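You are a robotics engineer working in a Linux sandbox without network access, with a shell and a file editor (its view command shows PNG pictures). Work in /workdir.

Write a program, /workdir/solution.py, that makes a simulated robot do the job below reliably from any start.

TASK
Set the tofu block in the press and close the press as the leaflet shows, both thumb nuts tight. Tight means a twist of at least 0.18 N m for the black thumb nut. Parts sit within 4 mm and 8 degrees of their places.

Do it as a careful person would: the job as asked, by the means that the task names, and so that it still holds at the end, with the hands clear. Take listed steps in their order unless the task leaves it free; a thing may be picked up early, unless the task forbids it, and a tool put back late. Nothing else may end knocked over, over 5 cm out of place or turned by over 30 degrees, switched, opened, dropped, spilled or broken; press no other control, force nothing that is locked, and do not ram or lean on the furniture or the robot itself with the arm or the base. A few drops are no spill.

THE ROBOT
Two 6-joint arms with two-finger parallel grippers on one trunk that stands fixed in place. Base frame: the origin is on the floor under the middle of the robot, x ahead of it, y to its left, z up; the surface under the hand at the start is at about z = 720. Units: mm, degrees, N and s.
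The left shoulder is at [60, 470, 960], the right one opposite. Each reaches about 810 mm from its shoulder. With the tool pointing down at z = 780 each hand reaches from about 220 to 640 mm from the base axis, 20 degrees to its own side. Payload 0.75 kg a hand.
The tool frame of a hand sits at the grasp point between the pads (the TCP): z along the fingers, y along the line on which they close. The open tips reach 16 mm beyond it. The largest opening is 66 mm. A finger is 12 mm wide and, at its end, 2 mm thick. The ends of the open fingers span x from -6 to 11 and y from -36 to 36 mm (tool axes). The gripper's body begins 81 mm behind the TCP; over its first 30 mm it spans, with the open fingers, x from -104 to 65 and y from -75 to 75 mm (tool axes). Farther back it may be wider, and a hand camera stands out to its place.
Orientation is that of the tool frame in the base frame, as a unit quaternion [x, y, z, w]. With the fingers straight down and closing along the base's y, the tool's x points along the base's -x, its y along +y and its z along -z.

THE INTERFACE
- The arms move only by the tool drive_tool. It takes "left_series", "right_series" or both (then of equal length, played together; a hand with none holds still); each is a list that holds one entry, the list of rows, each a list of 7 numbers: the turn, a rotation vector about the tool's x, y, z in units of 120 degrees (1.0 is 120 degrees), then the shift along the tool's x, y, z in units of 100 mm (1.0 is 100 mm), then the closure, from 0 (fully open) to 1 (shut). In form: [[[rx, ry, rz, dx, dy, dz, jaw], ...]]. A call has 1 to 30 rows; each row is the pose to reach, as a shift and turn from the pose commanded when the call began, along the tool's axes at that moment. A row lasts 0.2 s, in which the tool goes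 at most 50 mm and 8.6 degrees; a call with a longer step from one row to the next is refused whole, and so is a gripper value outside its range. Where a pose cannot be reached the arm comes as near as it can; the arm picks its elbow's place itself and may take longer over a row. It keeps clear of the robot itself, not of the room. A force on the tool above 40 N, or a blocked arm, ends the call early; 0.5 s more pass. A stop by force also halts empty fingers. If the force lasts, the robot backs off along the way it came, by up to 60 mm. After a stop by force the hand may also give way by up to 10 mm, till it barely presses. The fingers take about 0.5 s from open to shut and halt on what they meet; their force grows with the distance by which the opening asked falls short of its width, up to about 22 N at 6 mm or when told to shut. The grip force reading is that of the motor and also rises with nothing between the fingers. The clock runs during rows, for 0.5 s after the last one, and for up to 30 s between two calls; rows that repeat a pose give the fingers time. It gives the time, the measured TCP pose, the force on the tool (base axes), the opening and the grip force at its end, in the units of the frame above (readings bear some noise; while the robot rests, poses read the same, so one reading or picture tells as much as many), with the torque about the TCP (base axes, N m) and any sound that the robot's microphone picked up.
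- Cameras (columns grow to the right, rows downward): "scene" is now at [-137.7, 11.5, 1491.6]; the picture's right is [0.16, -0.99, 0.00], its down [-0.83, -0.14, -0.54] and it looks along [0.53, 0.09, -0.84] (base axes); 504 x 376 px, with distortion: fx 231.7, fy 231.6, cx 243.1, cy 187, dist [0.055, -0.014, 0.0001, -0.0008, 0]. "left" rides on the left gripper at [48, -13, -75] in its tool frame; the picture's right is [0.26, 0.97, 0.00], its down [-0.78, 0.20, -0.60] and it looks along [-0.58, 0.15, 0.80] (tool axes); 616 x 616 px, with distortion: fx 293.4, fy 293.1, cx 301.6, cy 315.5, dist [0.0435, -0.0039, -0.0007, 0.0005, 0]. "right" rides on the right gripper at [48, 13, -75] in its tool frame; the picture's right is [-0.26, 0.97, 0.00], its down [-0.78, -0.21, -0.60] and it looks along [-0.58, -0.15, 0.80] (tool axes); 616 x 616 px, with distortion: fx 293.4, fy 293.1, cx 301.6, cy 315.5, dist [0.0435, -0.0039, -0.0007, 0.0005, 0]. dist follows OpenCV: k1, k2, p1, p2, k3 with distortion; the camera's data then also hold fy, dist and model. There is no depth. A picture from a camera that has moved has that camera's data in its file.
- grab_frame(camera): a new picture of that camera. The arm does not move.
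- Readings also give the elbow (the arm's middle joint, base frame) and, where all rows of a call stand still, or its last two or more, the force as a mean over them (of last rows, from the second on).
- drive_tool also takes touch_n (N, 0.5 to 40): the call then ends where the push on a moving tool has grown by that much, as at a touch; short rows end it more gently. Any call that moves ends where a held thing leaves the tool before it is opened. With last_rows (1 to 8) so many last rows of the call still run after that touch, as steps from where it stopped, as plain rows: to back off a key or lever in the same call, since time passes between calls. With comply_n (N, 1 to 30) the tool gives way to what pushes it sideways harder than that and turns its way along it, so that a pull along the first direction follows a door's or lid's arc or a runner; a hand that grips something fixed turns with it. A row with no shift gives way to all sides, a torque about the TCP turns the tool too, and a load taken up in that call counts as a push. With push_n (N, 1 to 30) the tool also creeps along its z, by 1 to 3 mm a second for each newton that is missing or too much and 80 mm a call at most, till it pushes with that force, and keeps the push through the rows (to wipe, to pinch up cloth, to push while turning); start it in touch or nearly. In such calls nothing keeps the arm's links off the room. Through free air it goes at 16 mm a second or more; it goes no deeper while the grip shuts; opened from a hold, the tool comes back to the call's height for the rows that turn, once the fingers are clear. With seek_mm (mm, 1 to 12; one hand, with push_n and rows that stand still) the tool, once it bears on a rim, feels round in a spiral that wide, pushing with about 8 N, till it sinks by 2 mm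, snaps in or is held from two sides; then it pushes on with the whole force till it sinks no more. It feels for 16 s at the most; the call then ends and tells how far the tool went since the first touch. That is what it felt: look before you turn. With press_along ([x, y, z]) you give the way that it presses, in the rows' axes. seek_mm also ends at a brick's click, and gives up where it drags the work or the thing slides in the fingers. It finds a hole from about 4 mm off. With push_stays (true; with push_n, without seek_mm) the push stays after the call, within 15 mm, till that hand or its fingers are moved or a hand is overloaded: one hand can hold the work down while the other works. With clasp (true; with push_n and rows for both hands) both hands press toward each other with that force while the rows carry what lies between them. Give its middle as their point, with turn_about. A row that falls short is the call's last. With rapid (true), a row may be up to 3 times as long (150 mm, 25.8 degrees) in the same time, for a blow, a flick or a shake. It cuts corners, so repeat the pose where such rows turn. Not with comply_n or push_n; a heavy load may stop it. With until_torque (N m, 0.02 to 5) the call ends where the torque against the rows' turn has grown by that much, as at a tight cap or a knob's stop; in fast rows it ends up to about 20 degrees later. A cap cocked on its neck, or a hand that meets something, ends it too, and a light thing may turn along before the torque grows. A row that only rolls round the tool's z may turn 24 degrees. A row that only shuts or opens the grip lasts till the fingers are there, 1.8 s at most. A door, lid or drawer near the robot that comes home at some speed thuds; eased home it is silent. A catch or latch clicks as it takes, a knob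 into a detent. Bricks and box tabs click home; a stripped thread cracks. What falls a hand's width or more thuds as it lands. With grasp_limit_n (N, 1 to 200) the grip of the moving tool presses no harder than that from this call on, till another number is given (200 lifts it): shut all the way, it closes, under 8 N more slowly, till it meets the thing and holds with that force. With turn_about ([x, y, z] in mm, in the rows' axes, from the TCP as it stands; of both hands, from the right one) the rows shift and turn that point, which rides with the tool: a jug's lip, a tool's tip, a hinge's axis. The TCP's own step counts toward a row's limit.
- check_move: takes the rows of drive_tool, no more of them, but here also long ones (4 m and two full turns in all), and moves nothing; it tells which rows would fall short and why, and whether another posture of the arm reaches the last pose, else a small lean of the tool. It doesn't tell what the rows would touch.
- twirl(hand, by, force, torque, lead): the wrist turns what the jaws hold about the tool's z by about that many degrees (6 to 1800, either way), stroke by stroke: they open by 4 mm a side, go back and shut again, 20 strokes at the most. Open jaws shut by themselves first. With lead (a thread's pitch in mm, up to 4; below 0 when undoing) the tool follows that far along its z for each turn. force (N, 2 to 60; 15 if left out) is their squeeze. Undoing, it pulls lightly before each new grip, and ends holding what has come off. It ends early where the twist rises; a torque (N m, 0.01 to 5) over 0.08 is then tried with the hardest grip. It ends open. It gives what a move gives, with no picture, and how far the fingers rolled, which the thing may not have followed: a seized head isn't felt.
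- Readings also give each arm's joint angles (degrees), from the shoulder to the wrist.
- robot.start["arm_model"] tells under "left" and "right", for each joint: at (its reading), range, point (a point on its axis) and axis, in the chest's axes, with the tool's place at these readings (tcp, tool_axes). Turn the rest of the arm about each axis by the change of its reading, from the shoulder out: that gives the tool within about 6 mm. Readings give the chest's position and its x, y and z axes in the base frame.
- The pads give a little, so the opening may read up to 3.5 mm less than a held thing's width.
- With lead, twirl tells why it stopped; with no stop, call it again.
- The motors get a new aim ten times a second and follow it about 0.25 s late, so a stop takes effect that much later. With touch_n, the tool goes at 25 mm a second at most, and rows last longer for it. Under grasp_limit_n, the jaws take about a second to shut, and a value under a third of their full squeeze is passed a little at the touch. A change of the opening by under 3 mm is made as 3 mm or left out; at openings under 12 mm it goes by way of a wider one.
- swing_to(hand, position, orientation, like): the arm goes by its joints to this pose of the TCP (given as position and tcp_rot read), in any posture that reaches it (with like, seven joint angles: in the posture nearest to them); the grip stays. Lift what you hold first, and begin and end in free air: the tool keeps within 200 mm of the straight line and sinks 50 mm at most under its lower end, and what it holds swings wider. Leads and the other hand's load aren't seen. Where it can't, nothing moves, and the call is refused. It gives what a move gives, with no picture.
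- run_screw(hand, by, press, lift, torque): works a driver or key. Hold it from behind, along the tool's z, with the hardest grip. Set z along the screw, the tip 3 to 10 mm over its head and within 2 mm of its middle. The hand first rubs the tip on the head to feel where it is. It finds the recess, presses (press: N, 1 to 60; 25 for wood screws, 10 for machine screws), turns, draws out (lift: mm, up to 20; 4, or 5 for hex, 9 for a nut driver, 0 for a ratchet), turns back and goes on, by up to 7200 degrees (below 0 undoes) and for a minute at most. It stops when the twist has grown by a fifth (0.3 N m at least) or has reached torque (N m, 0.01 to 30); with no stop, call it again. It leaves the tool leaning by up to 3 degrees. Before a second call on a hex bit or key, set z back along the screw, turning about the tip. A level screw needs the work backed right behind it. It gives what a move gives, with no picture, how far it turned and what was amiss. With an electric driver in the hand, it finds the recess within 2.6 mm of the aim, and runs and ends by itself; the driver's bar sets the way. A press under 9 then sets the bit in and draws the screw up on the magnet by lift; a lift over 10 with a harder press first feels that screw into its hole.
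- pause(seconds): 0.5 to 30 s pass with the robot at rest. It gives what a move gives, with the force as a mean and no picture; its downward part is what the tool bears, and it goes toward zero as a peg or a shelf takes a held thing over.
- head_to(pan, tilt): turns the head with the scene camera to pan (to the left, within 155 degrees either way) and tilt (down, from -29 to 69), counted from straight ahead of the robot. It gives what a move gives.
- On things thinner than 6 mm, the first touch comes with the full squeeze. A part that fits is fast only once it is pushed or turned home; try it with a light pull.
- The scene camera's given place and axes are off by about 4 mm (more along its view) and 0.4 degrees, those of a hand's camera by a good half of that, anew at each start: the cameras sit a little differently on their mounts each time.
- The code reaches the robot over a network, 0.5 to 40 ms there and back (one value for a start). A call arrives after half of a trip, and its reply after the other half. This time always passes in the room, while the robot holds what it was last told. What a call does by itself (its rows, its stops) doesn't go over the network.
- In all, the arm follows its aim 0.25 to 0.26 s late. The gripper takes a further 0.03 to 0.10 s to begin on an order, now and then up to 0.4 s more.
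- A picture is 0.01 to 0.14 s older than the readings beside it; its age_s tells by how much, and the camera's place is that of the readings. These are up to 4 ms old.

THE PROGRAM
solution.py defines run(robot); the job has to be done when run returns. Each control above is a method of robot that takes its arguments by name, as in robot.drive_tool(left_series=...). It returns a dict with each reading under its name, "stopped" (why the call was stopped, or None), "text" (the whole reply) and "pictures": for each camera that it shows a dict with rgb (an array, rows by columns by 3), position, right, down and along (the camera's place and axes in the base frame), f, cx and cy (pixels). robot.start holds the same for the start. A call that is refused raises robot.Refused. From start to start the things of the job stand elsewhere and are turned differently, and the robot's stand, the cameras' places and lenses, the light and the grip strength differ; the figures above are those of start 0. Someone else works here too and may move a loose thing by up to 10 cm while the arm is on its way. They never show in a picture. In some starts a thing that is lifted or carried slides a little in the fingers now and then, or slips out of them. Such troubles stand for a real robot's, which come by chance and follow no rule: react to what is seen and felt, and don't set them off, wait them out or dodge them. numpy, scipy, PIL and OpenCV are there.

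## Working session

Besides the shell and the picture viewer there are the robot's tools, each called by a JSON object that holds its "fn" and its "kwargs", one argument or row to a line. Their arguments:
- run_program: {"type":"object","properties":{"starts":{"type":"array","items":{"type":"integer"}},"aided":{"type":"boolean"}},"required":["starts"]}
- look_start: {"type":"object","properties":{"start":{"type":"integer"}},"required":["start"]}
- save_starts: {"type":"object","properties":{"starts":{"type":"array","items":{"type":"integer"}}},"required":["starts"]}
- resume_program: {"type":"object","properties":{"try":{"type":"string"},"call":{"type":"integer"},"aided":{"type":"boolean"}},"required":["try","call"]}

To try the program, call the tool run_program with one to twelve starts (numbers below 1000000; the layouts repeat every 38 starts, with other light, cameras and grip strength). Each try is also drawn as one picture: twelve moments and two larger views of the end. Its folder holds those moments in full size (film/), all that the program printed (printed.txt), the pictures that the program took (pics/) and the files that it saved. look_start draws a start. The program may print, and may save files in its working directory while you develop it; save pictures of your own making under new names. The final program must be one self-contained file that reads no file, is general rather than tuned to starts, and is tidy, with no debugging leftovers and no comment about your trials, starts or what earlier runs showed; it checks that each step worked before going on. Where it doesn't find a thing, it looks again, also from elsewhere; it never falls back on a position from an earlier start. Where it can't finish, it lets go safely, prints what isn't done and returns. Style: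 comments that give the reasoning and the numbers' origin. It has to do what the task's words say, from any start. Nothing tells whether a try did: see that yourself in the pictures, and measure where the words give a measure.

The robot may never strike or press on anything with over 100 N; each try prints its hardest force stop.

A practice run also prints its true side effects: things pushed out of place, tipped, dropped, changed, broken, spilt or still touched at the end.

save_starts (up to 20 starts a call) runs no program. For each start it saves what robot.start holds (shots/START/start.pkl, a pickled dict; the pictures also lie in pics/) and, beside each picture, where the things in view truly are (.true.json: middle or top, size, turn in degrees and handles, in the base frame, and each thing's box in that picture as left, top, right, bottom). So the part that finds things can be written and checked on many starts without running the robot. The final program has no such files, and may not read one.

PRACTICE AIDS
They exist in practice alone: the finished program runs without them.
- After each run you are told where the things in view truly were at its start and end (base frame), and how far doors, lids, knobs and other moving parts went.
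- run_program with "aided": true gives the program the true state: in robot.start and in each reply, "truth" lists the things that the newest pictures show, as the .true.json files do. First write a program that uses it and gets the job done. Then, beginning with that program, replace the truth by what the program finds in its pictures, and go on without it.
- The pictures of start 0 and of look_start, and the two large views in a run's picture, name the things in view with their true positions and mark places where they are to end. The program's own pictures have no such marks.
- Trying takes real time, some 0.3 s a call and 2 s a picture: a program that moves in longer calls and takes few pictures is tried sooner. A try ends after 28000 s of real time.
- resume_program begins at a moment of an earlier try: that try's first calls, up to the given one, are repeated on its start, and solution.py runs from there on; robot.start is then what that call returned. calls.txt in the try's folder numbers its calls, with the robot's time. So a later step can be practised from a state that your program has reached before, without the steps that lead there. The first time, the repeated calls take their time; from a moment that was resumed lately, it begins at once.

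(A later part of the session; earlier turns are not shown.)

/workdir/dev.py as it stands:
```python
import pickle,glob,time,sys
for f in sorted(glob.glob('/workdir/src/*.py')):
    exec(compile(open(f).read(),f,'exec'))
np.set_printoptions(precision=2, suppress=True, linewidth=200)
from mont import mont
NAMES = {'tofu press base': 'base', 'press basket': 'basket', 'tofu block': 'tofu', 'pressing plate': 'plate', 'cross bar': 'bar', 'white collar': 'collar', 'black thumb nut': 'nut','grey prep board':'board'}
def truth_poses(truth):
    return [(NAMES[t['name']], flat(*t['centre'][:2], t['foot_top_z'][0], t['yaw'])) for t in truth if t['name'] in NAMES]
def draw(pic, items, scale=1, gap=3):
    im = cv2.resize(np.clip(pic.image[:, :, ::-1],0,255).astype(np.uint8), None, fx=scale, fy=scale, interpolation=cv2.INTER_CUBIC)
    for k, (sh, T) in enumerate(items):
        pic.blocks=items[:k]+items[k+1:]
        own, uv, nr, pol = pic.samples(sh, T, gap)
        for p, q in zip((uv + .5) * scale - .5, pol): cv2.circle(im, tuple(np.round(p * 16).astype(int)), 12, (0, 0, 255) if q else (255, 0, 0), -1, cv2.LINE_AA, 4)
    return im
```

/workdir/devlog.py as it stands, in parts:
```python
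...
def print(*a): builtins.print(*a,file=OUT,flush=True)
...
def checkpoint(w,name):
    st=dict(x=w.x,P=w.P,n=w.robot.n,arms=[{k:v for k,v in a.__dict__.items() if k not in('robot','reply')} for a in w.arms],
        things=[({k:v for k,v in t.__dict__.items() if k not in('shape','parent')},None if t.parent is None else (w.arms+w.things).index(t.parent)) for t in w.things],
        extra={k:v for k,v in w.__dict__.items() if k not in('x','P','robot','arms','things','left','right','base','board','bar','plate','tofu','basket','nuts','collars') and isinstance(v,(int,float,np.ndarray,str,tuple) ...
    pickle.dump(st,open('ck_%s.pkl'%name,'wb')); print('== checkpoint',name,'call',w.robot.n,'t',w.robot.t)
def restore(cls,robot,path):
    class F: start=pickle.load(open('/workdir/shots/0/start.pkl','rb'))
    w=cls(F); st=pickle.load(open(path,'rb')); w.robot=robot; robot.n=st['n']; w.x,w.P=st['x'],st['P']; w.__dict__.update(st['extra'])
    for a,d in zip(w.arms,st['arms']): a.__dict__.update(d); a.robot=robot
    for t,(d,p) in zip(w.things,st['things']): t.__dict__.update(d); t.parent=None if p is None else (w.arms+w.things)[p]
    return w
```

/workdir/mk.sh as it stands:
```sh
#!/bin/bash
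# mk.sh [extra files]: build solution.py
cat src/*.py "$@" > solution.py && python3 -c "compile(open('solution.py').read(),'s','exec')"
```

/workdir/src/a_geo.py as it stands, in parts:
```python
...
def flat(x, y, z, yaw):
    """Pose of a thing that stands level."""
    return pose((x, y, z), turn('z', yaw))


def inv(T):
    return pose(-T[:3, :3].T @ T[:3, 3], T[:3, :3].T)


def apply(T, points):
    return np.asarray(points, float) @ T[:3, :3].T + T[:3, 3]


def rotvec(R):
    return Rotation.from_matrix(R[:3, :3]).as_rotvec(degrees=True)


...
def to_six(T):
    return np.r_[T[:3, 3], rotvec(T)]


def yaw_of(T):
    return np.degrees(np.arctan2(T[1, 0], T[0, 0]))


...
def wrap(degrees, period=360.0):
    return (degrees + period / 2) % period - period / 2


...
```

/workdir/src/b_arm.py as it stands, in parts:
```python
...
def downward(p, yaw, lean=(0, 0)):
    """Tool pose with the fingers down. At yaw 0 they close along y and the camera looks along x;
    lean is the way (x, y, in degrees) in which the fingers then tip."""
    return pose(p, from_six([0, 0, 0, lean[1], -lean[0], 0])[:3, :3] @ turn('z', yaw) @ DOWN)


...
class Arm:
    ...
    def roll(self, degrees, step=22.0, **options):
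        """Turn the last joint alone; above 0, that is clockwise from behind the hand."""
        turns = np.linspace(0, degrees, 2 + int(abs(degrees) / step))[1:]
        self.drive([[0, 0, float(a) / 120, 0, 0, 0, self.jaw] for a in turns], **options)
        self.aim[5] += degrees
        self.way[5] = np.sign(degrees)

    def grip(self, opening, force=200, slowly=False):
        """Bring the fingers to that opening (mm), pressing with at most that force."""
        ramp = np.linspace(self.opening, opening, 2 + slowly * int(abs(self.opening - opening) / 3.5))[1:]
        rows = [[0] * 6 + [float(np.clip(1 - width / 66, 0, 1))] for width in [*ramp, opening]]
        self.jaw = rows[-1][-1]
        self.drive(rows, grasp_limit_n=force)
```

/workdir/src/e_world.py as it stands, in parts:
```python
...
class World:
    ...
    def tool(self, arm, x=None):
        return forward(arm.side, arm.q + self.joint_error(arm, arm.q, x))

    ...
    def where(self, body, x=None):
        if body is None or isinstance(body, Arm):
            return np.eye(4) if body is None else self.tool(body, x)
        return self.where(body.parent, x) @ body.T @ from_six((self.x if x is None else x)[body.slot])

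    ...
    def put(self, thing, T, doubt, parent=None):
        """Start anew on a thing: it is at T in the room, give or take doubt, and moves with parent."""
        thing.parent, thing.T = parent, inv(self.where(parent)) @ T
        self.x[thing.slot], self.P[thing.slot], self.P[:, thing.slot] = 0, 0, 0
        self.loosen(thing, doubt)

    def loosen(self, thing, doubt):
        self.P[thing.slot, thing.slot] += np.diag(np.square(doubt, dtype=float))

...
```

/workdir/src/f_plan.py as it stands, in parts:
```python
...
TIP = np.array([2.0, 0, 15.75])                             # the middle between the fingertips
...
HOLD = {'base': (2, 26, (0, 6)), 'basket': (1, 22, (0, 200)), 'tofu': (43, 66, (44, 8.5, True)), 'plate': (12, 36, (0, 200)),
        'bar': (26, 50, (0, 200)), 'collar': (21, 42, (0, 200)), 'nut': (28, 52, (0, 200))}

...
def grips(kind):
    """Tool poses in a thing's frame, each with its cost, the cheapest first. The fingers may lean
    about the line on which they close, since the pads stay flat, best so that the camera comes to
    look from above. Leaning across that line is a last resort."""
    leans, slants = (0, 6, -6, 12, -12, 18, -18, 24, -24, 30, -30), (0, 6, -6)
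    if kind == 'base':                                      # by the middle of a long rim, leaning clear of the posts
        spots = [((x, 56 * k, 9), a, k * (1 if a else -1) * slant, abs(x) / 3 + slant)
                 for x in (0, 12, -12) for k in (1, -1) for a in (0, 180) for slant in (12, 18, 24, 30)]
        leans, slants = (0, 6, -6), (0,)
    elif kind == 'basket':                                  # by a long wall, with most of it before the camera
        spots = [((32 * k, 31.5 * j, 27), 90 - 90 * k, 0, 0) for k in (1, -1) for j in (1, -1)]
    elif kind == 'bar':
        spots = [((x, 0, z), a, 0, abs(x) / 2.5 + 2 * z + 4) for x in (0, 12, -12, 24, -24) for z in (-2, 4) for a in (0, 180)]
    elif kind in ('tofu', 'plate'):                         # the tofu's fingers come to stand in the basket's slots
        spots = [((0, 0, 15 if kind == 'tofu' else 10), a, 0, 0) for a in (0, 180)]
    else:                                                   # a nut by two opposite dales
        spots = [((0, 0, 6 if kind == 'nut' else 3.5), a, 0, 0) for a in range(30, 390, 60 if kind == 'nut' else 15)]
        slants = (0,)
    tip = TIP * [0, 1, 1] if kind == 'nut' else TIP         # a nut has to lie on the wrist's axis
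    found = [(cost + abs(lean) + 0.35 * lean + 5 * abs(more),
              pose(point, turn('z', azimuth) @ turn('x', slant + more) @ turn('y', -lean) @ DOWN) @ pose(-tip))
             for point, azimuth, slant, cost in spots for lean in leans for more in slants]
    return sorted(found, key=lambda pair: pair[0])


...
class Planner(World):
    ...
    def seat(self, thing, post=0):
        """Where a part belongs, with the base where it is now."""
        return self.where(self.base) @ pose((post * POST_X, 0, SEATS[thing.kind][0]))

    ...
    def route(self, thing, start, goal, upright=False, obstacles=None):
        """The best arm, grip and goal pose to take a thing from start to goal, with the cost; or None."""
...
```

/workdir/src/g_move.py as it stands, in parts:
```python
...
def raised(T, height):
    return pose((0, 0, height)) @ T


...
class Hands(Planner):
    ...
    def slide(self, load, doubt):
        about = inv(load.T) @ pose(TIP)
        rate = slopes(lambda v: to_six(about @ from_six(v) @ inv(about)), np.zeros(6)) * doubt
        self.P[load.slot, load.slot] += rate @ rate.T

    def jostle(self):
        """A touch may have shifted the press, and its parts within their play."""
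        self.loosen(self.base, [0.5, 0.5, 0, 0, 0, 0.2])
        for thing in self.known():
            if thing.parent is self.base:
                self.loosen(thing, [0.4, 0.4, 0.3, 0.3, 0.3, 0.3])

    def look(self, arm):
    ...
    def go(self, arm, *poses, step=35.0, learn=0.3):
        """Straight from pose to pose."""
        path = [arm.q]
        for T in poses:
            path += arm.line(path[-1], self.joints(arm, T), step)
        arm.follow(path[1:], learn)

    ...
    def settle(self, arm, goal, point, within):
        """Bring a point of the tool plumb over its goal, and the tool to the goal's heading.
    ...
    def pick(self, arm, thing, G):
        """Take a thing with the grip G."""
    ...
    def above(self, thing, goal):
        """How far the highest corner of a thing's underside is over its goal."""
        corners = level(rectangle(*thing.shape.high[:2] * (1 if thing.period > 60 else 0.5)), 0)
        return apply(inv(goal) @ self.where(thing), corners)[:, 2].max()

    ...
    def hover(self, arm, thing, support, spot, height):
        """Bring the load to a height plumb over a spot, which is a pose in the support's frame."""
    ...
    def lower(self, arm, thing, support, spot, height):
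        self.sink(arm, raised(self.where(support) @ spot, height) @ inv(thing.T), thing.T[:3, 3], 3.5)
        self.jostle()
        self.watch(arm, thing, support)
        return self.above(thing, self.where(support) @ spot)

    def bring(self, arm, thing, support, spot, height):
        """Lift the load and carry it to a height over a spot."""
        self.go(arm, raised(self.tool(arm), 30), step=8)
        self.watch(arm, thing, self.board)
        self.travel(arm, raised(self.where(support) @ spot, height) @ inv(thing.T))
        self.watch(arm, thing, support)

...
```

```bash
cd /workdir && cut -c1-260 runs/021_start15/out.txt
```

```text
   sink [ 0.67 -0.15  2.3 ] [-0.5, 1.8, 12.0]
  pic0 [221] l z855 base0.97 boar1.00 bar0.99 plat0.79 bask0.94 nut0.81 coll1.00 | held [-0.6 -0.   0.7 -0.3 -0.5 -0.2] rel [ 76.    0.1 104.4 -89.7   0.2] true [ 76.   0. 105. -29.]
7.40889044809618
on q [-34.7  29.6  87.2  -2.8  63.8  -4. ] lag -0.31 [-0.02, 0.18, 0.03] [-0.5, 1.8, 12.0] 34.9
back q [ -34.6   29.7   87.4   -2.6   63.9 -149.4] lag -0.9 [0.02, 0.15, -0.05] [-6.7, 5.0, 10.4] 30.4
fwd q [-34.7  29.8  87.5  -2.5  63.5 148.9] lag 0.81 [-0.36, -0.07, 0.07] [-4.9, 3.7, 2.8] 30.1
  pic1 [224] l z852 base0.99 boar0.64 bar0.63 plat0.61! bask0.96 nut0.43! | held [-0.6 -0.   0.7 -0.3 -0.5 -0.2] rel [ 76.5   0.5 101.6 -62.3   1.2] true [ 75.    0.3 104.  -32. ]
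4.851675536737159
open q [-34.7  29.9  87.5  -2.5  63.3 149.7] lag 0.02 [0.09, 0.06, 0.03] [0.2, 0.1, 0.7] 52.2
  pic2 [227] l z851 base0.97 boar0.95 bar0.96 plat0.72 bask0.94 nut0.88 coll0.99
   nut True [ 76.2   0.1 103.8   0.2  -0.  -32.8] [439.  122.1  89.2] [([439.0, 197.0, 845.0], 104.0, -123.0)]
   settle [-0.23  0.72  0.48] z -1.5
   settle [0.04 0.61 0.46] z -1.0
grip q [ -34.2   29.6   86.9   -3.4   63.9 -149.3] lag -0.13 [0.08, 0.01, -0.06] [1.2, -2.2, 0.0] 30.4
turned q [-34.1  29.6  87.   -3.4  63.7 149.4] lag 1.16 [0.15, 0.17, 0.02] [1.9, -1.2, -0.3] 30.4
  pic3 [235] l z858 base0.99 boar1.00 bar0.51! plat0.52! bask0.94 nut0.86 coll0.23!
   nut True [ 76.1   0.1 102.8   0.2   0.2 -31.1] [441.7 121.7  88.3] [([443.0, 197.0, 844.0], 103.0, -63.0)]
   settle [0.47 1.32 0.18] z -0.7
   settle [ 0.12 -0.54 -0.24] z -1.2
grip q [ -34.1   30.7   85.9   -3.5   63.8 -149.7] lag -0.22 [0.04, -0.19, 0.0] [-2.6, 1.5, 1.2] 30.4
turned q [-33.8  30.8  86.   -3.2  63.8 149.1] lag 0.97 [-0.18, 0.09, 0.04] [-0.4, 1.7, -1.2] 30.4
  pic4 [243] l z852 base0.98 boar1.00 bar0.38! plat0.64 bask0.90 nut0.89 coll0.00!
   nut True [ 76.1  -0.  102.    0.3   0.3 -30.5] [441.8 123.1  88.2] [([443.0, 198.0, 843.0], 102.0, -2.0)]
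   settle [ 1.64 -1.65 -0.  ] z -1.7
   settle [ 1.39 -0.49  0.45] z -1.8
   settle [-0.75 -0.35  0.11] z -1.8
   settle [-0.39 -0.5  -0.23] z -2.0
grip q [ -34.    30.9   86.    -2.9   64.1 -149.9] lag -0.08 [-0.03, -0.05, 0.01] [-0.9, 0.7, -0.3] 30.4
turned q [-34.   31.   85.9  -2.8  64.1 149.4] lag 0.62 [0.03, -0.07, 0.03] [-0.2, 0.4, 0.2] 30.4
  pic5 [252] l z850 base0.98 boar1.00 bar0.59! plat0.85 bask0.92 nut0.90 coll0.01!
   nut True [ 76.    0.  101.    0.3   0.4 -30.3] [442.5 123.3  87.8] [([445.0, 198.0, 842.0], 101.0, 58.0)]
   settle [0.41 0.89 0.1 ] z -1.0
   settle [ 0.94 -0.14  0.08] z -0.3
   settle [ 1.05 -0.11  0.1 ] z -0.1
   settle [-0.96  0.24 -0.33] z 0.3
grip q [ -33.6   30.4   86.3   -3.3   63.8 -150.2] lag -0.09 [0.1, -0.14, 0.0] [0.1, -0.4, -0.1] 30.4
turned q [-33.7  30.4  86.3  -3.   63.8 148.7] lag 1.02 [0.34, 0.14, 0.02] [0.4, -0.4, 0.1] 30.4
  pic6 [263] l z854 base0.98 boar1.00 bar0.96 plat0.49! bask0.84 nut0.91 coll1.00
   nut True [ 76.2   0.2  99.3   0.2   0.4 -27.9] [445.1 122.9  85.6] [([450.0, 199.0, 841.0], 100.0, 118.0)]
   settle [-0.55  1.68  0.06] z -2.1
   settle [0.38 0.34 0.06] z -2.1
grip q [ -33.2   31.8   84.8   -3.6   63.8 -149.7] lag 0.0 [-0.05, -0.21, 0.03] [-3.3, 1.0, 0.1] 30.4
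turned q [-33.   31.9  84.8  -3.3  63.7 149.4] lag 0.9 [0.05, 0.15, 0.03] [1.0, -0.7, 0.4] 30.4
  pic7 [271] l z847 base0.98 boar1.00 bar0.97 plat0.67 bask0.85 nut0.85
   nut True [ 76.2   0.2  98.4   0.2   0.4 -26.8] [445.7 123.2  85.3] [([451.0, 199.0, 840.0], 99.0, 179.0)]
   settle [-0.38 -0.23  0.23] z -1.7
grip q [ -33.4   31.8   84.6   -2.9   64.6 -149.7] lag -0.11 [0.1, 0.01, 0.06] [0.2, -0.5, 0.8] 30.4
turned q [-33.4  31.7  84.6  -3.   64.5  20.9] lag 1.08 [-0.15, 0.15, 0.04] [3.5, -2.1, -0.2] 30.4
  pic8 [278] l z851 base0.98 boar1.00 bar0.94 plat0.68 bask0.90 nut0.87
   nut True [ 76.2   0.1  97.8   0.2   0.4 -18. ] [445.8 123.9  85.1] [([451.0, 199.0, 839.0], 98.0, 8.0)]
   settle [ 0.28 -0.91 -0.  ] z 1.7
   settle [ 0.37 -1.14  0.34] z 2.2
   settle [0.71 0.55 0.05] z 2.5
   settle [ 0.13  0.14 -0.2 ] z 2.8
  pic9 [285] l z837 base0.91 boar0.65 bar0.85 plat0.61! bask0.89 nut0.84 nut0.75 coll0.46! coll0.88
  pic10 [288] l z775 base0.84 boar1.00 bar0.68 plat0.78 bask0.91 nut0.86 coll0.41!
   settle [ 1.77  0.29 -0.4 ] z -1.8
   settle [-0.2  -0.01  0.01] z -2.0
   sink [-0.1  -0.18 -0.71] [-1.8, 3.9, 1.0]
   gripped 34.9 28.4
  pic11 [294] l z776 bar0.64 plat0.80 bask0.94 nut0.77 coll0.49! | held [ 0.4 -0.2  0.9 -1.2  0.4 -0.1] rel [-142.4  132.3   25.   -84.9    1. ] true [-144.   131.9   26.    36. ]
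  pic12 [296] l z887 base0.97 boar1.00 bar0.83 plat0.32! bask0.88 nut0.77 coll0.99 | held [ 0.4 -0.2  0.9 -1.3  0.5 -0.1] rel [-74.6   0.1 137.   15.1   0.1] true [-75.2  -0.6 138.  -44. ]
  pic13 [298] l z865 base0.97 boar0.99 bar0.75 plat0.28! bask0.97 nut0.80 coll0.94 | held [ 0.4 -0.2  0.9 -1.3  0.6 -0.1] rel [-75.2   0.1 114.3  14.9   0. ] true [-75.2  -0.6 115.  -45. ]
   settle [-0.01  0.8  -0.06] z -0.7
   sink [ 0.34 -0.13  2.39] [0.2, 0.6, 8.2]
  pic14 [300] l z855 base0.98 boar0.98 bar0.60! plat0.85 bask0.97 nut0.79 coll0.98 | held [ 0.4 -0.2  0.9 -1.4  0.3 -0.1] rel [-75.8  -0.1 104.8  14.8   0.2] true [-76.2  -0.6 105.  -45. ]
7.819536516510404
on q [-47.   51.8  46.5  -2.   83.    3.6] lag -0.21 [0.04, 0.12, -0.02] [0.2, 0.6, 8.2] 34.9
   [301] drive_tool STOPPED: stopped in row 7 (left hand): the held thing left the tool; the commanded pose is now the measured one
```

```bash
cd /workdir && python3 - <<'EOF'
s=open('src/f_plan.py').read()
s=s.replace("""# a nut by two opposite dales""","""# a nut where it is narrowest to the touch""").replace("range(30, 390, 60 if","range(0, 360, 60 if")
s=s.replace("'nut': (28, 52,","'nut': (27, 52,")
open('src/f_plan.py','w').write(s)
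EOF
cat > exp9.py <<'EOF'

def run(robot):
    w=restore(Hands,robot,'/workdir/runs/019_start15/ck_end.pkl')
    def st(tag): print(tag,'q',a.q.round(1),'lag',round(a.aim[5]-a.q[5],2),a.reply[a.side+'_moment'],a.reply[a.side+'_force'],a.opening)
    def centre(t):
        a.roll(-a.q[5]); w.loosen(t,[0.2,0.2,1.5,0.2,0.2,20]); w.loosen(w.base,[2,2,0,0,0,2]); w.look(a)
        print('   nut',t.seen,to_six(t.T).round(1),to_six(w.where(w.base))[[0,1,5]].round(1),[(u['centre'],u['foot_top_z'][0]-729,u['yaw']) for u in robot.last['truth'] if 'nut' in u['name'] and u['centre'][2]>800])
        goal=downward(apply(w.where(t),(0,0,6+15.75)),0); goal=goal@flat(0,0,0,rotvec(inv(goal)@w.tool(a))[2])
        if abs(w.tool(a)[2,3]-goal[2,3])>2: w.go(a,goal,step=4,learn=0)
        w.settle(a,goal,TIP*[0,1,1],0.8)
        return wrap(yaw_of(inv(w.tool(a))@w.where(t))+a.q[5]+135,60)-135-a.q[5]
    k=np.sign(w.where(w.base)[1,0])
    for n in range(2):
        t=max([u for u in w.nuts if u.post is None],key=lambda t:t.T[1,3])
        _,a,G,end=w.route(t,w.where(t),w.seat(t,k),True); w.G=G; rel=inv(w.where(w.base))@end
        w.pick(a,t,G); w.bring(a,t,w.base,rel,40); w.hover(a,t,w.base,rel,18)
        print(w.lower(a,t,w.base,rel,5)); st('on')
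        a.roll(-150-a.q[5]); st('back'); a.roll(300); st('fwd'); w.slide(t,[1,0.2,1,0.5,2,5]); w.jostle(); w.look(a); print(w.above(t,w.where(w.base)@rel))
        w.put(t,w.where(t),[1]*6,w.base); t.post=k; k=-k
        a.grip(52); st('open')
        for s in range(8):
            back=centre(t); left=(t.T[2,3]-97.8)/1.25*360
            if left<60: break
            a.roll(back); a.grip(0); st('grip'); a.roll(min(290,left)); st('turned'); a.grip(52)
        if n==0: w.go(a,raised(w.tool(a),60),step=15); a.grip(66)
    w.back=back
    checkpoint(w,'both')
    a.roll(back); a.grip(0); w.go(a,raised(w.tool(a),-4),step=3,learn=0); st('press')
    for s in range(19):
        a.roll(15); st(s)
        if abs(a.reply[a.side+'_moment'][2])>0.4: break
    a.grip(52); centre(t)
EOF
./mk.sh exp9.py devlog.py
```

```text
(no output)
```

{"fn": "resume_program", "kwargs": {
  "try": "runs/019_start15",
  "call": 198,
  "aided": true
}}

```text
start 15: the program crashed; ended at 286 s after 21 calls; force stops 0; side effects: press nut0 is still touched; picture: runs/022_start15/film.png
truly, at the start (base frame, mm): press basket middle [387.0, 330.0, 752.0], turned -90.0 degrees; tofu block middle [281.0, 257.0, 747.0], turned -178.0 degrees; pressing plate middle [485.0, 320.0, 743.0], turned 61.0 degrees; cross bar middle [387.0, -105.0, 745.0], turned -90.0 degrees; white collar middle [279.0, -225.0, 731.0], turned 22.0 degrees; white collar middle [265.0, 176.0, 734.0], turned -55.0 degrees; black thumb nut middle [281.0, 53.0, 740.0], turned -70.0 degrees; black thumb nut middle [301.0, -7.0, 740.0], turned 121.0 degrees; grey prep board middle [357.0, 120.0, 729.0], turned -90.0 degrees; tofu press base middle [437.0, 120.0, 782.0], turned -90.0 degrees
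truly, at the end (base frame, mm): press basket middle [437.0, 134.0, 760.0], turned -93.0 degrees; tofu block middle [437.0, 133.0, 759.0], turned 86.0 degrees; pressing plate middle [436.0, 134.0, 791.0], turned 87.0 degrees; cross bar middle [437.0, 135.0, 811.0], turned -94.0 degrees; white collar middle [431.0, 58.0, 822.0], turned -73.0 degrees; white collar middle [443.0, 209.0, 822.0], turned -111.0 degrees; black thumb nut middle [442.0, 209.0, 846.0], turned -19.0 degrees; black thumb nut middle [301.0, -7.0, 740.0], turned 121.0 degrees; tofu press base middle [437.0, 133.0, 782.0], turned -94.0 degrees; grey prep board middle [357.0, 120.0, 729.0], turned -90.0 degrees; black sign middle [218.0, -465.0, 762.0], turned -90.0 degrees; tofu press leaflet middle [689.0, 81.0, 853.0], turned -90.0 degrees; sign foot middle [217.0, -465.0, 731.0], turned -90.0 degrees; toothpick cup middle [217.0, -570.0, 755.0], turned 90.0 degrees; green napkin middle [421.0, -505.0, 738.0], its own corners [[493.0, -627.0, 721.0], [466.0, -537.0, 721.0], [360.0, -457.0, 722.0], [491.0, -521.0, 721.0]], 21% lying open
calls 219 pics 7 sim 286 real 68
Traceback (most recent call last):
  File "solution.py", line 1416, in run
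    try: _run(spy)
         ~~~~^^^^^
  File "solution.py", line 1355, in run
    a.roll(-150-a.q[5]); st('back'); a.roll(300); st('fwd'); w.slide(t,[1,0.2,1,0.5,2,5]); w.jostle(); w.look(a); print(w.above(t,w.where(w.base)@rel))
    ~~~~~~^^^^^^^^^^^^^
  File "solution.py", line 230, in roll
    self.drive([[0, 0, float(a) / 120, 0, 0, 0, self.jaw] for a in turns], **options)
    ~~~~~~~~~~^^^^^^^^^^^^^^^^^^^^^^^^^^^^^^^^^^^^^^^^^^^^^^^^^^^^^^^^^^^^^^^^^^^^^^^
  File "solution.py", line 183, in drive
    raise Setback('the %s arm was stopped: %s' % (self.side, self.reply['stopped']))
<run_path>.Setback: the left arm was stopped: stopped in row 7 (left hand): the held thing left the tool; the commanded pose is now the measured one
```

```bash
cd /workdir && cut -c1-260 runs/022_start15/out.txt; tail -4 runs/022_start15/calls.txt
```

```text
  pic0 [201] l z838 base1.00 bask0.97 nut0.93 nut0.82
  pic1 [204] l z775 boar0.05! nut0.96 nut0.84
   settle [ 0.28 -0.32  0.05] z -1.3
   sink [-0.17  0.49 -0.34] [-0.1, 0.7, 0.9]
   gripped 30.4 28.2
  pic2 [209] l z778 nut0.81 | held [ 0.3 -0.   0.7  0.2 -0.2  0.3] rel [-65.7 156.5  27.6 -39.5   0.2] true [-66. 156.  28.  20.]
  pic3 [212] l z887 base0.99 boar1.00 bar0.93 plat0.74 bask0.93 nut0.83 coll1.00 | held [ 0.3 -0.   0.5  0.1 -0.3  0.1] rel [ 75.8   0.9 136.4  60.    0.3] true [ 76.   1. 137. -60.]
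  pic4 [214] l z866 base0.99 boar1.00 bar0.99 plat0.74 bask0.96 nut0.84 coll0.89 | held [ 0.3 -0.   0.6  0.1 -0.2  0.1] rel [ 76.4   1.1 115.5  60.2   0.2] true [ 76.   1. 116. -60.]
   settle [-1.09  0.38  0.19] z 0.5
   settle [-0.34  0.26 -0.06] z -2.3
  pic5 [216] l z863 base0.99 boar1.00 bar1.00 plat0.81 bask0.93 nut0.84 coll0.93 | held [ 0.3 -0.   0.6  0.  -0.2  0. ] rel [ 76.2   0.4 112.6  59.9   0.3] true [ 76.   1. 113. -60.]
   settle [-0.37  0.25 -0.09] z -2.4
   sink [0.11 0.19 2.58] [0.3, 2.2, 7.0]
  pic6 [218] l z855 base0.98 boar1.00 bar1.00 plat0.58! bask0.94 nut0.81 coll0.99 | held [ 0.4 -0.1  0.5  0.  -0.5  0. ] rel [ 76.1  -0.  104.6  59.8   0.2] true [ 76.   0. 105. -60.]
7.597639079935036
on q [-34.6  29.2  87.9  -3.   63.3  -3.3] lag 0.14 [0.03, 0.19, -0.07] [0.3, 2.2, 7.0] 30.4
   [219] drive_tool STOPPED: stopped in row 7 (left hand): the held thing left the tool; the commanded pose is now the measured one
216 281.3 s grab_frame
217 283.3 s drive_tool
218 283.4 s grab_frame
219 286.2 s drive_tool
```

```bash
cd /workdir && sed -i "s/a.roll(-150-a.q\[5\]); st('back'); a.roll(300); st('fwd')/a.roll(160-a.q[5]); st('fwd')/" exp9.py && ./mk.sh exp9.py devlog.py
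```

```text
(no output)
```

{"fn": "resume_program", "kwargs": {
  "try": "runs/019_start15",
  "call": 198,
  "aided": true
}}

```text
start 15: the program ran to its end; ended at 529 s after 205 calls; force stops 0; side effects: none; picture: runs/023_start15/film.png
truly, at the start (base frame, mm): press basket middle [387.0, 330.0, 752.0], turned -90.0 degrees; tofu block middle [281.0, 257.0, 747.0], turned -178.0 degrees; pressing plate middle [485.0, 320.0, 743.0], turned 61.0 degrees; cross bar middle [387.0, -105.0, 745.0], turned -90.0 degrees; white collar middle [279.0, -225.0, 731.0], turned 22.0 degrees; white collar middle [265.0, 176.0, 734.0], turned -55.0 degrees; black thumb nut middle [281.0, 53.0, 740.0], turned -70.0 degrees; black thumb nut middle [301.0, -7.0, 740.0], turned 121.0 degrees; grey prep board middle [357.0, 120.0, 729.0], turned -90.0 degrees; tofu press base middle [437.0, 120.0, 782.0], turned -90.0 degrees
truly, at the end (base frame, mm): press basket middle [441.0, 118.0, 760.0], turned -90.0 degrees; tofu block middle [443.0, 117.0, 759.0], turned 90.0 degrees; pressing plate middle [442.0, 119.0, 791.0], turned 90.0 degrees; cross bar middle [440.0, 119.0, 811.0], turned -89.0 degrees; white collar middle [441.0, 43.0, 821.0], turned -66.0 degrees; black thumb nut middle [440.0, 194.0, 839.0], turned -68.0 degrees; black thumb nut middle [440.0, 42.0, 838.0], turned -55.0 degrees; tofu press base middle [440.0, 118.0, 782.0], turned -90.0 degrees; grey prep board middle [357.0, 120.0, 729.0], turned -90.0 degrees; tofu press leaflet middle [689.0, 81.0, 853.0], turned -90.0 degrees; black sign middle [218.0, -465.0, 762.0], turned -90.0 degrees; sign foot middle [217.0, -465.0, 731.0], turned -90.0 degrees; toothpick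 cup middle [217.0, -570.0, 755.0], turned 90.0 degrees; green napkin middle [421.0, -505.0, 738.0], its own corners [[493.0, -627.0, 721.0], [466.0, -537.0, 721.0], [360.0, -457.0, 722.0], [491.0, -521.0, 721.0]], 21% lying open
calls 403 pics 32 sim 529 real 607
```

```bash
cd /workdir && cut -c1-230 runs/023_start15/out.txt | grep -v settle
```

```text
  pic0 [201] l z838 base1.00 bask1.00 nut0.95 nut0.83
  pic1 [204] l z775 boar0.14! nut0.96 nut0.87
   sink [-1.09  1.97 -2.57] [-1.5, 3.1, 0.9]
   gripped 30.4 27.6
  pic2 [209] l z776 boar0.16! nut0.78 | held [ 0.7  0.1  2.9  1.2 -0.3  0.1] rel [-64.7 156.4  27.9 -39.6   0.9] true [-65. 157.  29.  20.]
  pic3 [212] l z885 base0.99 boar1.00 bar0.93 plat0.78 bask0.95 nut0.77 coll0.98 | held [ 0.7  0.1  2.9  1.3 -0.4  0.1] rel [ 75.1   1.7 136.5  60.1   0.2] true [ 75.   2. 137. -60.]
  pic4 [214] l z861 base0.99 boar1.00 bar0.99 plat0.73 bask0.91 nut0.78 coll0.98 | held [ 0.7  0.1  2.8  1.2 -0.2  0.1] rel [ 77.9   0.4 112.8  60.    0.1] true [ 78.   1. 113. -60.]
  pic5 [218] l z860 base0.99 boar1.00 bar1.00 plat0.76 bask0.95 nut0.79 coll0.91 | held [ 0.7  0.1  2.8  1.2 -0.2  0.2] rel [ 76.5   0.3 111.1  60.1   0.4] true [ 76.   0. 112. -60.]
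   sink [ 1.14 -0.67  2.44] [-1.6, 0.6, 9.3]
  pic6 [220] l z853 base0.99 boar1.00 bar0.98 plat0.89 bask0.92 nut0.77 coll0.96 | held [ 0.   0.2  2.8  1.4 -0.5  0.1] rel [ 76.   -0.1 104.4  59.9   0.4] true [ 76.   0. 105. -60.]
7.434166037382236
on q [-33.7  29.4  88.1  -5.2  62.7  -1.5] lag -0.08 [0.19, 0.04, 0.0] [-1.6, 0.6, 9.3] 30.1
fwd q [-33.8  29.5  88.1  -5.1  62.7 159.1] lag 0.82 [0.18, 0.18, 0.02] [-4.0, 3.6, 8.8] 30.1
  pic7 [222] l z854 base0.80 bar0.46! plat0.33! bask0.82 nut0.80 coll1.00 | held [-0.3 -0.2  3.4  0.3 -0.4  0.7] rel [ 75.8  -0.  106.1  79.4   2.1] true [ 76.   0. 105. -41.]
9.51222163514388
open q [-33.8  29.8  88.2  -5.1  62.3 159.9] lag 0.04 [0.07, 0.0, 0.03] [-1.6, 0.9, 0.6] 52.2
  pic8 [225] l z849 base0.98 boar1.00 bar1.00 plat0.89 bask0.95 nut0.90 coll1.00
   nut True [  75.9    0.2  104.3   -0.3    0.6 -101.8] [437.9 121.4  90. ] [([437.0, 196.0, 845.0], 105.0, -132.0)]
grip q [ -34.6   29.4   86.9   -3.3   64.4 -141.3] lag -0.39 [0.04, -0.18, -0.04] [-0.6, -1.6, 0.1] 30.4
turned q [-34.6  29.4  86.9  -3.1  64.4 147.5] lag 0.77 [0.36, 0.1, 0.06] [2.3, -0.8, 0.3] 30.4
  pic9 [234] l z860 base0.99 boar1.00 bar0.75 plat0.90 bask0.95 nut0.91 coll0.08!
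   nut True [ 75.9   0.2 103.6  -0.2   0.6 -90.8] [438.4 121.4  89.6] [([438.0, 196.0, 844.0], 104.0, -61.0)]
grip q [ -34.1   30.1   86.9   -3.7   64.4 -151.4] lag -0.37 [0.07, 0.05, -0.07] [2.0, -2.1, 4.9] 30.4
turned q [-34.1  30.2  86.9  -3.7  64.7 137.4] lag 0.78 [0.29, -0.03, 0.03] [-3.1, 1.7, 3.2] 30.4
  pic10 [242] l z852 base0.97 boar1.00 bar0.81 plat1.00 bask0.94 nut0.89 coll0.25!
   nut True [ 76.1   0.  102.3  -0.1   0.6 -82.5] [441.4 123.5  92. ] [([438.0, 198.0, 843.0], 103.0, 10.0)]
grip q [ -34.2   30.3   87.    -3.2   63.9 -162.2] lag -0.21 [0.08, -0.14, 0.0] [0.0, -0.4, 2.2] 30.4
turned q [-34.1  30.4  87.   -3.2  64.  127.2] lag 0.4 [0.0, -0.02, 0.03] [0.0, -0.5, -0.6] 30.4
  pic11 [252] l z849 base0.98 boar1.00 bar1.00 plat0.96 bask0.92 nut0.87 coll0.27!
   nut True [ 75.9   0.2 100.9  -0.    0.4 -71.6] [441.7 124.2  91.8] [([438.0, 199.0, 842.0], 102.0, 80.0)]
grip q [ -34.1   29.8   87.5   -3.4   63.8 -113. ] lag -0.25 [0.06, 0.1, 0.02] [3.1, -2.3, 0.1] 30.4
turned q [-34.3  29.7  87.6  -3.1  63.9 174.7] lag 2.04 [-0.18, 0.18, 0.03] [1.5, 0.9, -0.1] 30.4
  pic12 [260] l z854 base0.98 boar0.99 bar0.79 plat0.87 bask0.89 nut0.90
   nut True [ 76.    0.1 100.1   0.1   0.3 -60.6] [440.9 125.2  92.2] [([437.0, 200.0, 841.0], 101.0, 152.0)]
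grip q [ -33.9   29.4   88.    -3.6   63.3 -123.9] lag -0.14 [0.09, -0.13, 0.02] [1.8, -1.6, -0.6] 30.4
turned q [-33.9  29.4  88.1  -3.3  63.3 165.2] lag 0.75 [0.24, 0.13, 0.03] [1.8, -1.2, -0.3] 30.4
  pic13 [269] l z854 base0.97 boar1.00 bar0.85 plat0.62! bask0.96 nut0.77
   nut True [ 76.2   0.1  99.3   0.1   0.3 -49.7] [441.6 126.6  91.7] [([439.0, 202.0, 840.0], 100.0, -138.0)]
grip q [ -33.6   29.9   88.1   -3.6   62.6 -134.6] lag 0.01 [0.03, -0.22, -0.01] [-1.6, 0.7, 0.6] 30.1
turned q [-33.6  30.1  88.1  -3.5  62.6 154.7] lag 0.73 [0.27, 0.03, 0.03] [-0.9, -0.2, 1.0] 30.1
  pic14 [278] l z847 base0.98 boar1.00 bar0.90 plat0.34! bask0.80 nut0.90
   nut True [ 76.2   0.2  97.9   0.1   0.3 -38.5] [442.7 127.1  91.2] [([440.0, 202.0, 839.0], 99.0, -67.0)]
  pic15 [283] l z840 base0.94 boar0.69 bar0.59! bask0.81 nut0.86 coll0.85
  pic16 [286] l z773 base0.91 bar0.65 plat0.74 bask0.69 nut0.85 coll0.47!
   sink [ 0.35 -0.21 -1.62] [-0.5, 0.9, 1.5]
   gripped 30.1 28.0
  pic17 [292] l z773 base0.89 bar0.78 bask0.66 nut0.81 | held [-0.2 -0.   2.6  0.1  0.3  0. ] rel [-128.4  145.    23.9   89.4    1. ] true [-129.5  144.3   24.    30. ]
  pic18 [294] l z883 base0.99 boar0.97 bar0.81 plat0.38! bask0.97 nut0.75 coll0.99 | held [-0.2 -0.   2.5 -0.   0.3 -0.1] rel [-75.2  -0.3 134.1  45.1   0.2] true [-75.   -0.7 135.  -14. ]
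  pic19 [296] l z863 base0.99 boar0.97 bar0.80 plat0.34! bask0.91 nut0.83 coll0.95 | held [-0.2 -0.   2.6 -0.   0.4 -0.1] rel [-75.1  -0.8 114.7  45.1   0.1] true [-75.   -0.7 115.  -15. ]
  pic20 [298] l z861 base0.99 boar0.98 bar0.80 plat0.25! bask0.97 nut0.81 coll0.91 | held [-0.2 -0.   2.6  0.   0.4 -0. ] rel [-75.4  -0.6 112.7  45.1   0. ] true [-75.   -0.7 113.  -15. ]
   sink [-0.15 -0.19  2.5 ] [-2.6, 2.9, 5.5]
  pic21 [301] l z853 base0.99 boar0.98 bar0.69 plat0.55! bask0.96 nut0.85 coll0.94 | held [-0.2 -0.   2.6  0.1  0.2  0. ] rel [-76.    0.1 104.5  45.2   0.2] true [-76.    0.3 105.  -15. ]
7.582548709722547
on q [-46.   52.3  45.9  -3.5  82.9  -1.2] lag -0.1 [0.18, -0.07, -0.03] [-2.6, 2.9, 5.5] 30.1
fwd q [-46.   52.2  46.1  -3.6  82.8 159.4] lag 0.54 [0.19, -0.18, 0.08] [-3.0, 3.5, 9.6] 30.1
  pic22 [303] l z852 base0.99 boar0.65 bar0.49! plat0.80 bask0.95 nut0.84 coll0.97 | held [-0.2 -0.   2.8  0.2 -0.3  0.2] rel [-76.1  -0.3 103.9  64.6   0.3] true [-76.    0.3 105.    5. ]
7.000135531781388
open q [-46.   52.4  46.2  -3.6  82.5 159.8] lag 0.14 [0.0, 0.05, 0.01] [-0.2, 0.4, 1.0] 52.2
  pic23 [306] l z847 base0.99 boar0.98 bar0.97 plat0.94 bask0.96 nut0.91 coll0.99
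   nut True [-75.9  -0.1 104.2   0.3  -0.1  64.1] [442.8 127.1  91.3] [([440.0, 202.0, 839.0], 99.0, -67.0), ([443.0, 50.0, 845.0], 105.0, -84.0)]
grip q [ -46.1   51.3   47.4   -3.4   81.7 -140.3] lag -0.27 [0.17, 0.42, 0.02] [4.8, -3.7, 1.3] 30.4
turned q [-46.1  51.2  46.8  -3.4  82.2 148.5] lag 0.94 [-0.2, -0.01, 0.07] [1.3, -1.4, -5.3] 30.4
  pic24 [315] l z860 base0.99 boar0.98 bar0.60! plat0.95 bask0.96 nut0.84
   nut True [-76.   -0.1 103.3   0.4  -0.2  75.1] [443.6 124.1  91.4] [([440.0, 199.0, 839.0], 99.0, -67.0), ([444.0, 47.0, 844.0], 104.0, -13.0)]
grip q [ -46.2   53.3   44.3   -3.6   83.8 -151.3] lag -0.05 [0.07, 0.18, -0.05] [2.7, -1.2, 4.9] 30.1
turned q [-46.4  53.2  44.6  -3.5  84.1 137.9] lag 0.73 [0.29, 0.04, 0.0] [-2.8, 1.8, 0.3] 30.1
  pic25 [326] l z851 base0.96 boar0.99 bar0.23! plat0.33! bask0.96 nut0.85
   nut True [-76.   -0.2 102.1   0.4  -0.2  85.8] [442.  124.5  90.4] [([440.0, 199.0, 839.0], 99.0, -68.0), ([441.0, 47.0, 843.0], 103.0, 57.0)]
grip q [ -46.5   51.8   46.4   -3.4   82.2 -161.8] lag -0.07 [-0.16, -0.14, 0.02] [-1.1, 1.9, 0.4] 30.4
turned q [-46.6  51.5  47.   -3.6  81.7 127.6] lag 0.51 [-0.2, 0.05, 0.04] [0.8, -2.8, 0.2] 30.4
  pic26 [336] l z859 base0.95 boar0.99 bar0.45! plat0.60! bask0.85 nut0.88
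   nut True [-75.9  -0.3 101.2   0.4  -0.2  97.3] [440.7 122.1  89.3] [([440.0, 197.0, 839.0], 99.0, -69.0), ([439.0, 45.0, 842.0], 102.0, 127.0)]
grip q [ -46.8   52.6   46.5   -3.4   81.8 -112.1] lag -0.16 [0.05, -0.1, -0.04] [-2.6, 2.7, 0.2] 30.1
turned q [-46.9  52.8  46.3  -3.2  81.9 174.5] lag 3.23 [-0.16, -0.06, 0.03] [-4.0, 4.2, -0.3] 30.1
  pic27 [344] l z845 base0.97 boar0.98 bar0.41! plat0.84 bask0.97 nut0.89
   nut True [-75.7  -0.4 100.4   0.3  -0.3 110.7] [440.3 122.   89.3] [([440.0, 197.0, 839.0], 99.0, -69.0), ([438.0, 45.0, 841.0], 101.0, -160.0)]
grip q [ -47.    52.    46.8   -2.9   81.8 -125.5] lag 2.31 [0.17, -0.02, -0.01] [5.1, -5.1, -0.2] 30.4
turned q [-47.   51.9  46.9  -3.   82.1 163.4] lag 3.35 [-0.11, -0.03, 0.05] [0.9, -1.6, 0.2] 30.4
  pic28 [355] l z855 base0.98 boar0.99 bar0.67! plat0.81 bask0.98 nut0.79
   nut True [-75.8  -0.3  99.5   0.3  -0.4 121.4] [440.1 121.3  89. ] [([440.0, 196.0, 839.0], 99.0, -69.0), ([438.0, 44.0, 840.0], 100.0, -89.0)]
grip q [ -47.2   52.9   46.4   -2.8   81.7 -136.4] lag 2.33 [0.11, 0.07, 0.04] [2.2, -1.2, 7.4] 30.1
turned q [-47.1  53.   46.5  -2.7  81.6 152.9] lag 3.01 [-0.16, -0.12, 0.03] [-1.0, 2.2, 0.6] 30.1
  pic29 [365] l z842 base0.97 boar0.98 bar0.42! plat0.84 bask0.98 nut0.91
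   nut True [-75.8  -0.3  98.4   0.3  -0.5 131.6] [439.9 121.1  89.1] [([439.0, 196.0, 839.0], 99.0, -69.0), ([438.0, 44.0, 839.0], 99.0, -19.0)]
grip q [ -47.1   52.1   46.7   -2.9   81.8 -146.7] lag 2.35 [-0.2, -0.06, 0.01] [-2.7, 2.3, 0.5] 30.4
turned q [-47.   52.1  46.7  -2.9  81.8  26.6] lag 3.34 [-0.24, -0.08, 0.07] [-0.5, 2.2, -0.2] 30.4
  pic30 [376] l z853 base0.98 boar0.99 bar0.66! plat0.93 bask0.98 nut0.86
   nut True [-75.9  -0.4  97.8   0.3  -0.5 137.6] [441.2 120.   89.8] [([440.0, 194.0, 839.0], 99.0, -68.0), ([440.0, 42.0, 839.0], 98.0, 168.0)]
== checkpoint both call 379 t 506.2
press q [ -47.1   53.5   44.6   -2.6   83.1 -153.2] lag 2.25 [0.15, 0.14, 0.03] [-1.7, 2.9, 15.2] 30.4
0 q [ -47.1   53.6   44.6   -2.5   83.1 -139.1] lag 3.13 [0.01, -0.1, 0.03] [-3.5, 3.8, 9.0] 30.4
1 q [ -47.1   53.5   44.7   -2.5   83.  -124.1] lag 3.19 [-0.02, -0.1, 0.05] [-3.4, 4.8, 7.8] 30.4
2 q [ -47.1   53.5   44.7   -2.5   82.9 -108.7] lag 2.78 [-0.07, -0.17, 0.02] [-3.1, 4.1, 10.1] 30.4
3 q [-47.1  53.6  44.7  -2.5  82.9 -94. ] lag 3.07 [-0.19, -0.08, 0.0] [-2.2, 4.3, 7.7] 30.4
4 q [-47.1  53.6  44.6  -2.5  82.8 -78.8] lag 2.81 [0.08, 0.01, 0.01] [0.5, 0.7, 13.6] 30.4
5 q [-47.1  53.6  44.6  -2.5  82.8 -63.8] lag 2.89 [-0.3, -0.21, 0.05] [-2.2, 2.5, 4.3] 30.4
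6 q [-47.1  53.7  44.5  -2.5  82.8 -49. ] lag 3.03 [-0.25, -0.15, 0.03] [-3.3, 2.8, 4.6] 30.4
7 q [-47.1  53.7  44.4  -2.5  82.9 -34. ] lag 3.07 [0.09, 0.12, 0.02] [-0.1, -0.6, 7.4] 30.4
8 q [-47.2  53.8  44.3  -2.5  83.  -19. ] lag 3.02 [-0.07, 0.05, 0.03] [-0.2, 0.1, 7.4] 30.4
9 q [-47.2  53.8  44.3  -2.5  82.9  -4. ] lag 3.06 [-0.04, -0.17, 0.05] [-0.7, 0.9, 8.5] 30.4
10 q [-47.2  53.8  44.3  -2.5  82.9  11.1] lag 2.97 [0.03, 0.0, 0.04] [2.4, -1.2, 12.9] 30.4
11 q [-47.2  53.8  44.3  -2.5  82.9  25.9] lag 3.1 [-0.07, -0.33, 0.08] [-3.6, 3.9, 3.6] 30.4
12 q [-47.2  53.9  44.2  -2.5  83.   40.6] lag 3.49 [-0.08, -0.14, 0.15] [-1.3, 0.5, 7.0] 30.4
13 q [-47.2  53.8  44.4  -2.5  82.8  55.1] lag 3.97 [0.19, 0.04, 0.3] [0.7, -1.2, 14.1] 30.4
14 q [-47.2  53.8  44.5  -2.6  82.8  69.5] lag 4.56 [-0.04, -0.04, 0.49] [-3.1, 3.0, 6.5] 30.1
  pic31 [400] l z841 base0.99 boar0.99 bar0.90 plat0.29! bask0.81 nut0.90
   nut True [-76.   -0.5  97.7   0.2  -0.8 154.9] [440.6 120.3  90.1] [([440.0, 194.0, 839.0], 99.0, -68.0), ([440.0, 42.0, 838.0], 97.0, -55.0)]
```

```bash
cd /workdir && python3 show.py 023_start15 2 1.1 "[7,25,27,31]"
```

```text
(no output)
```

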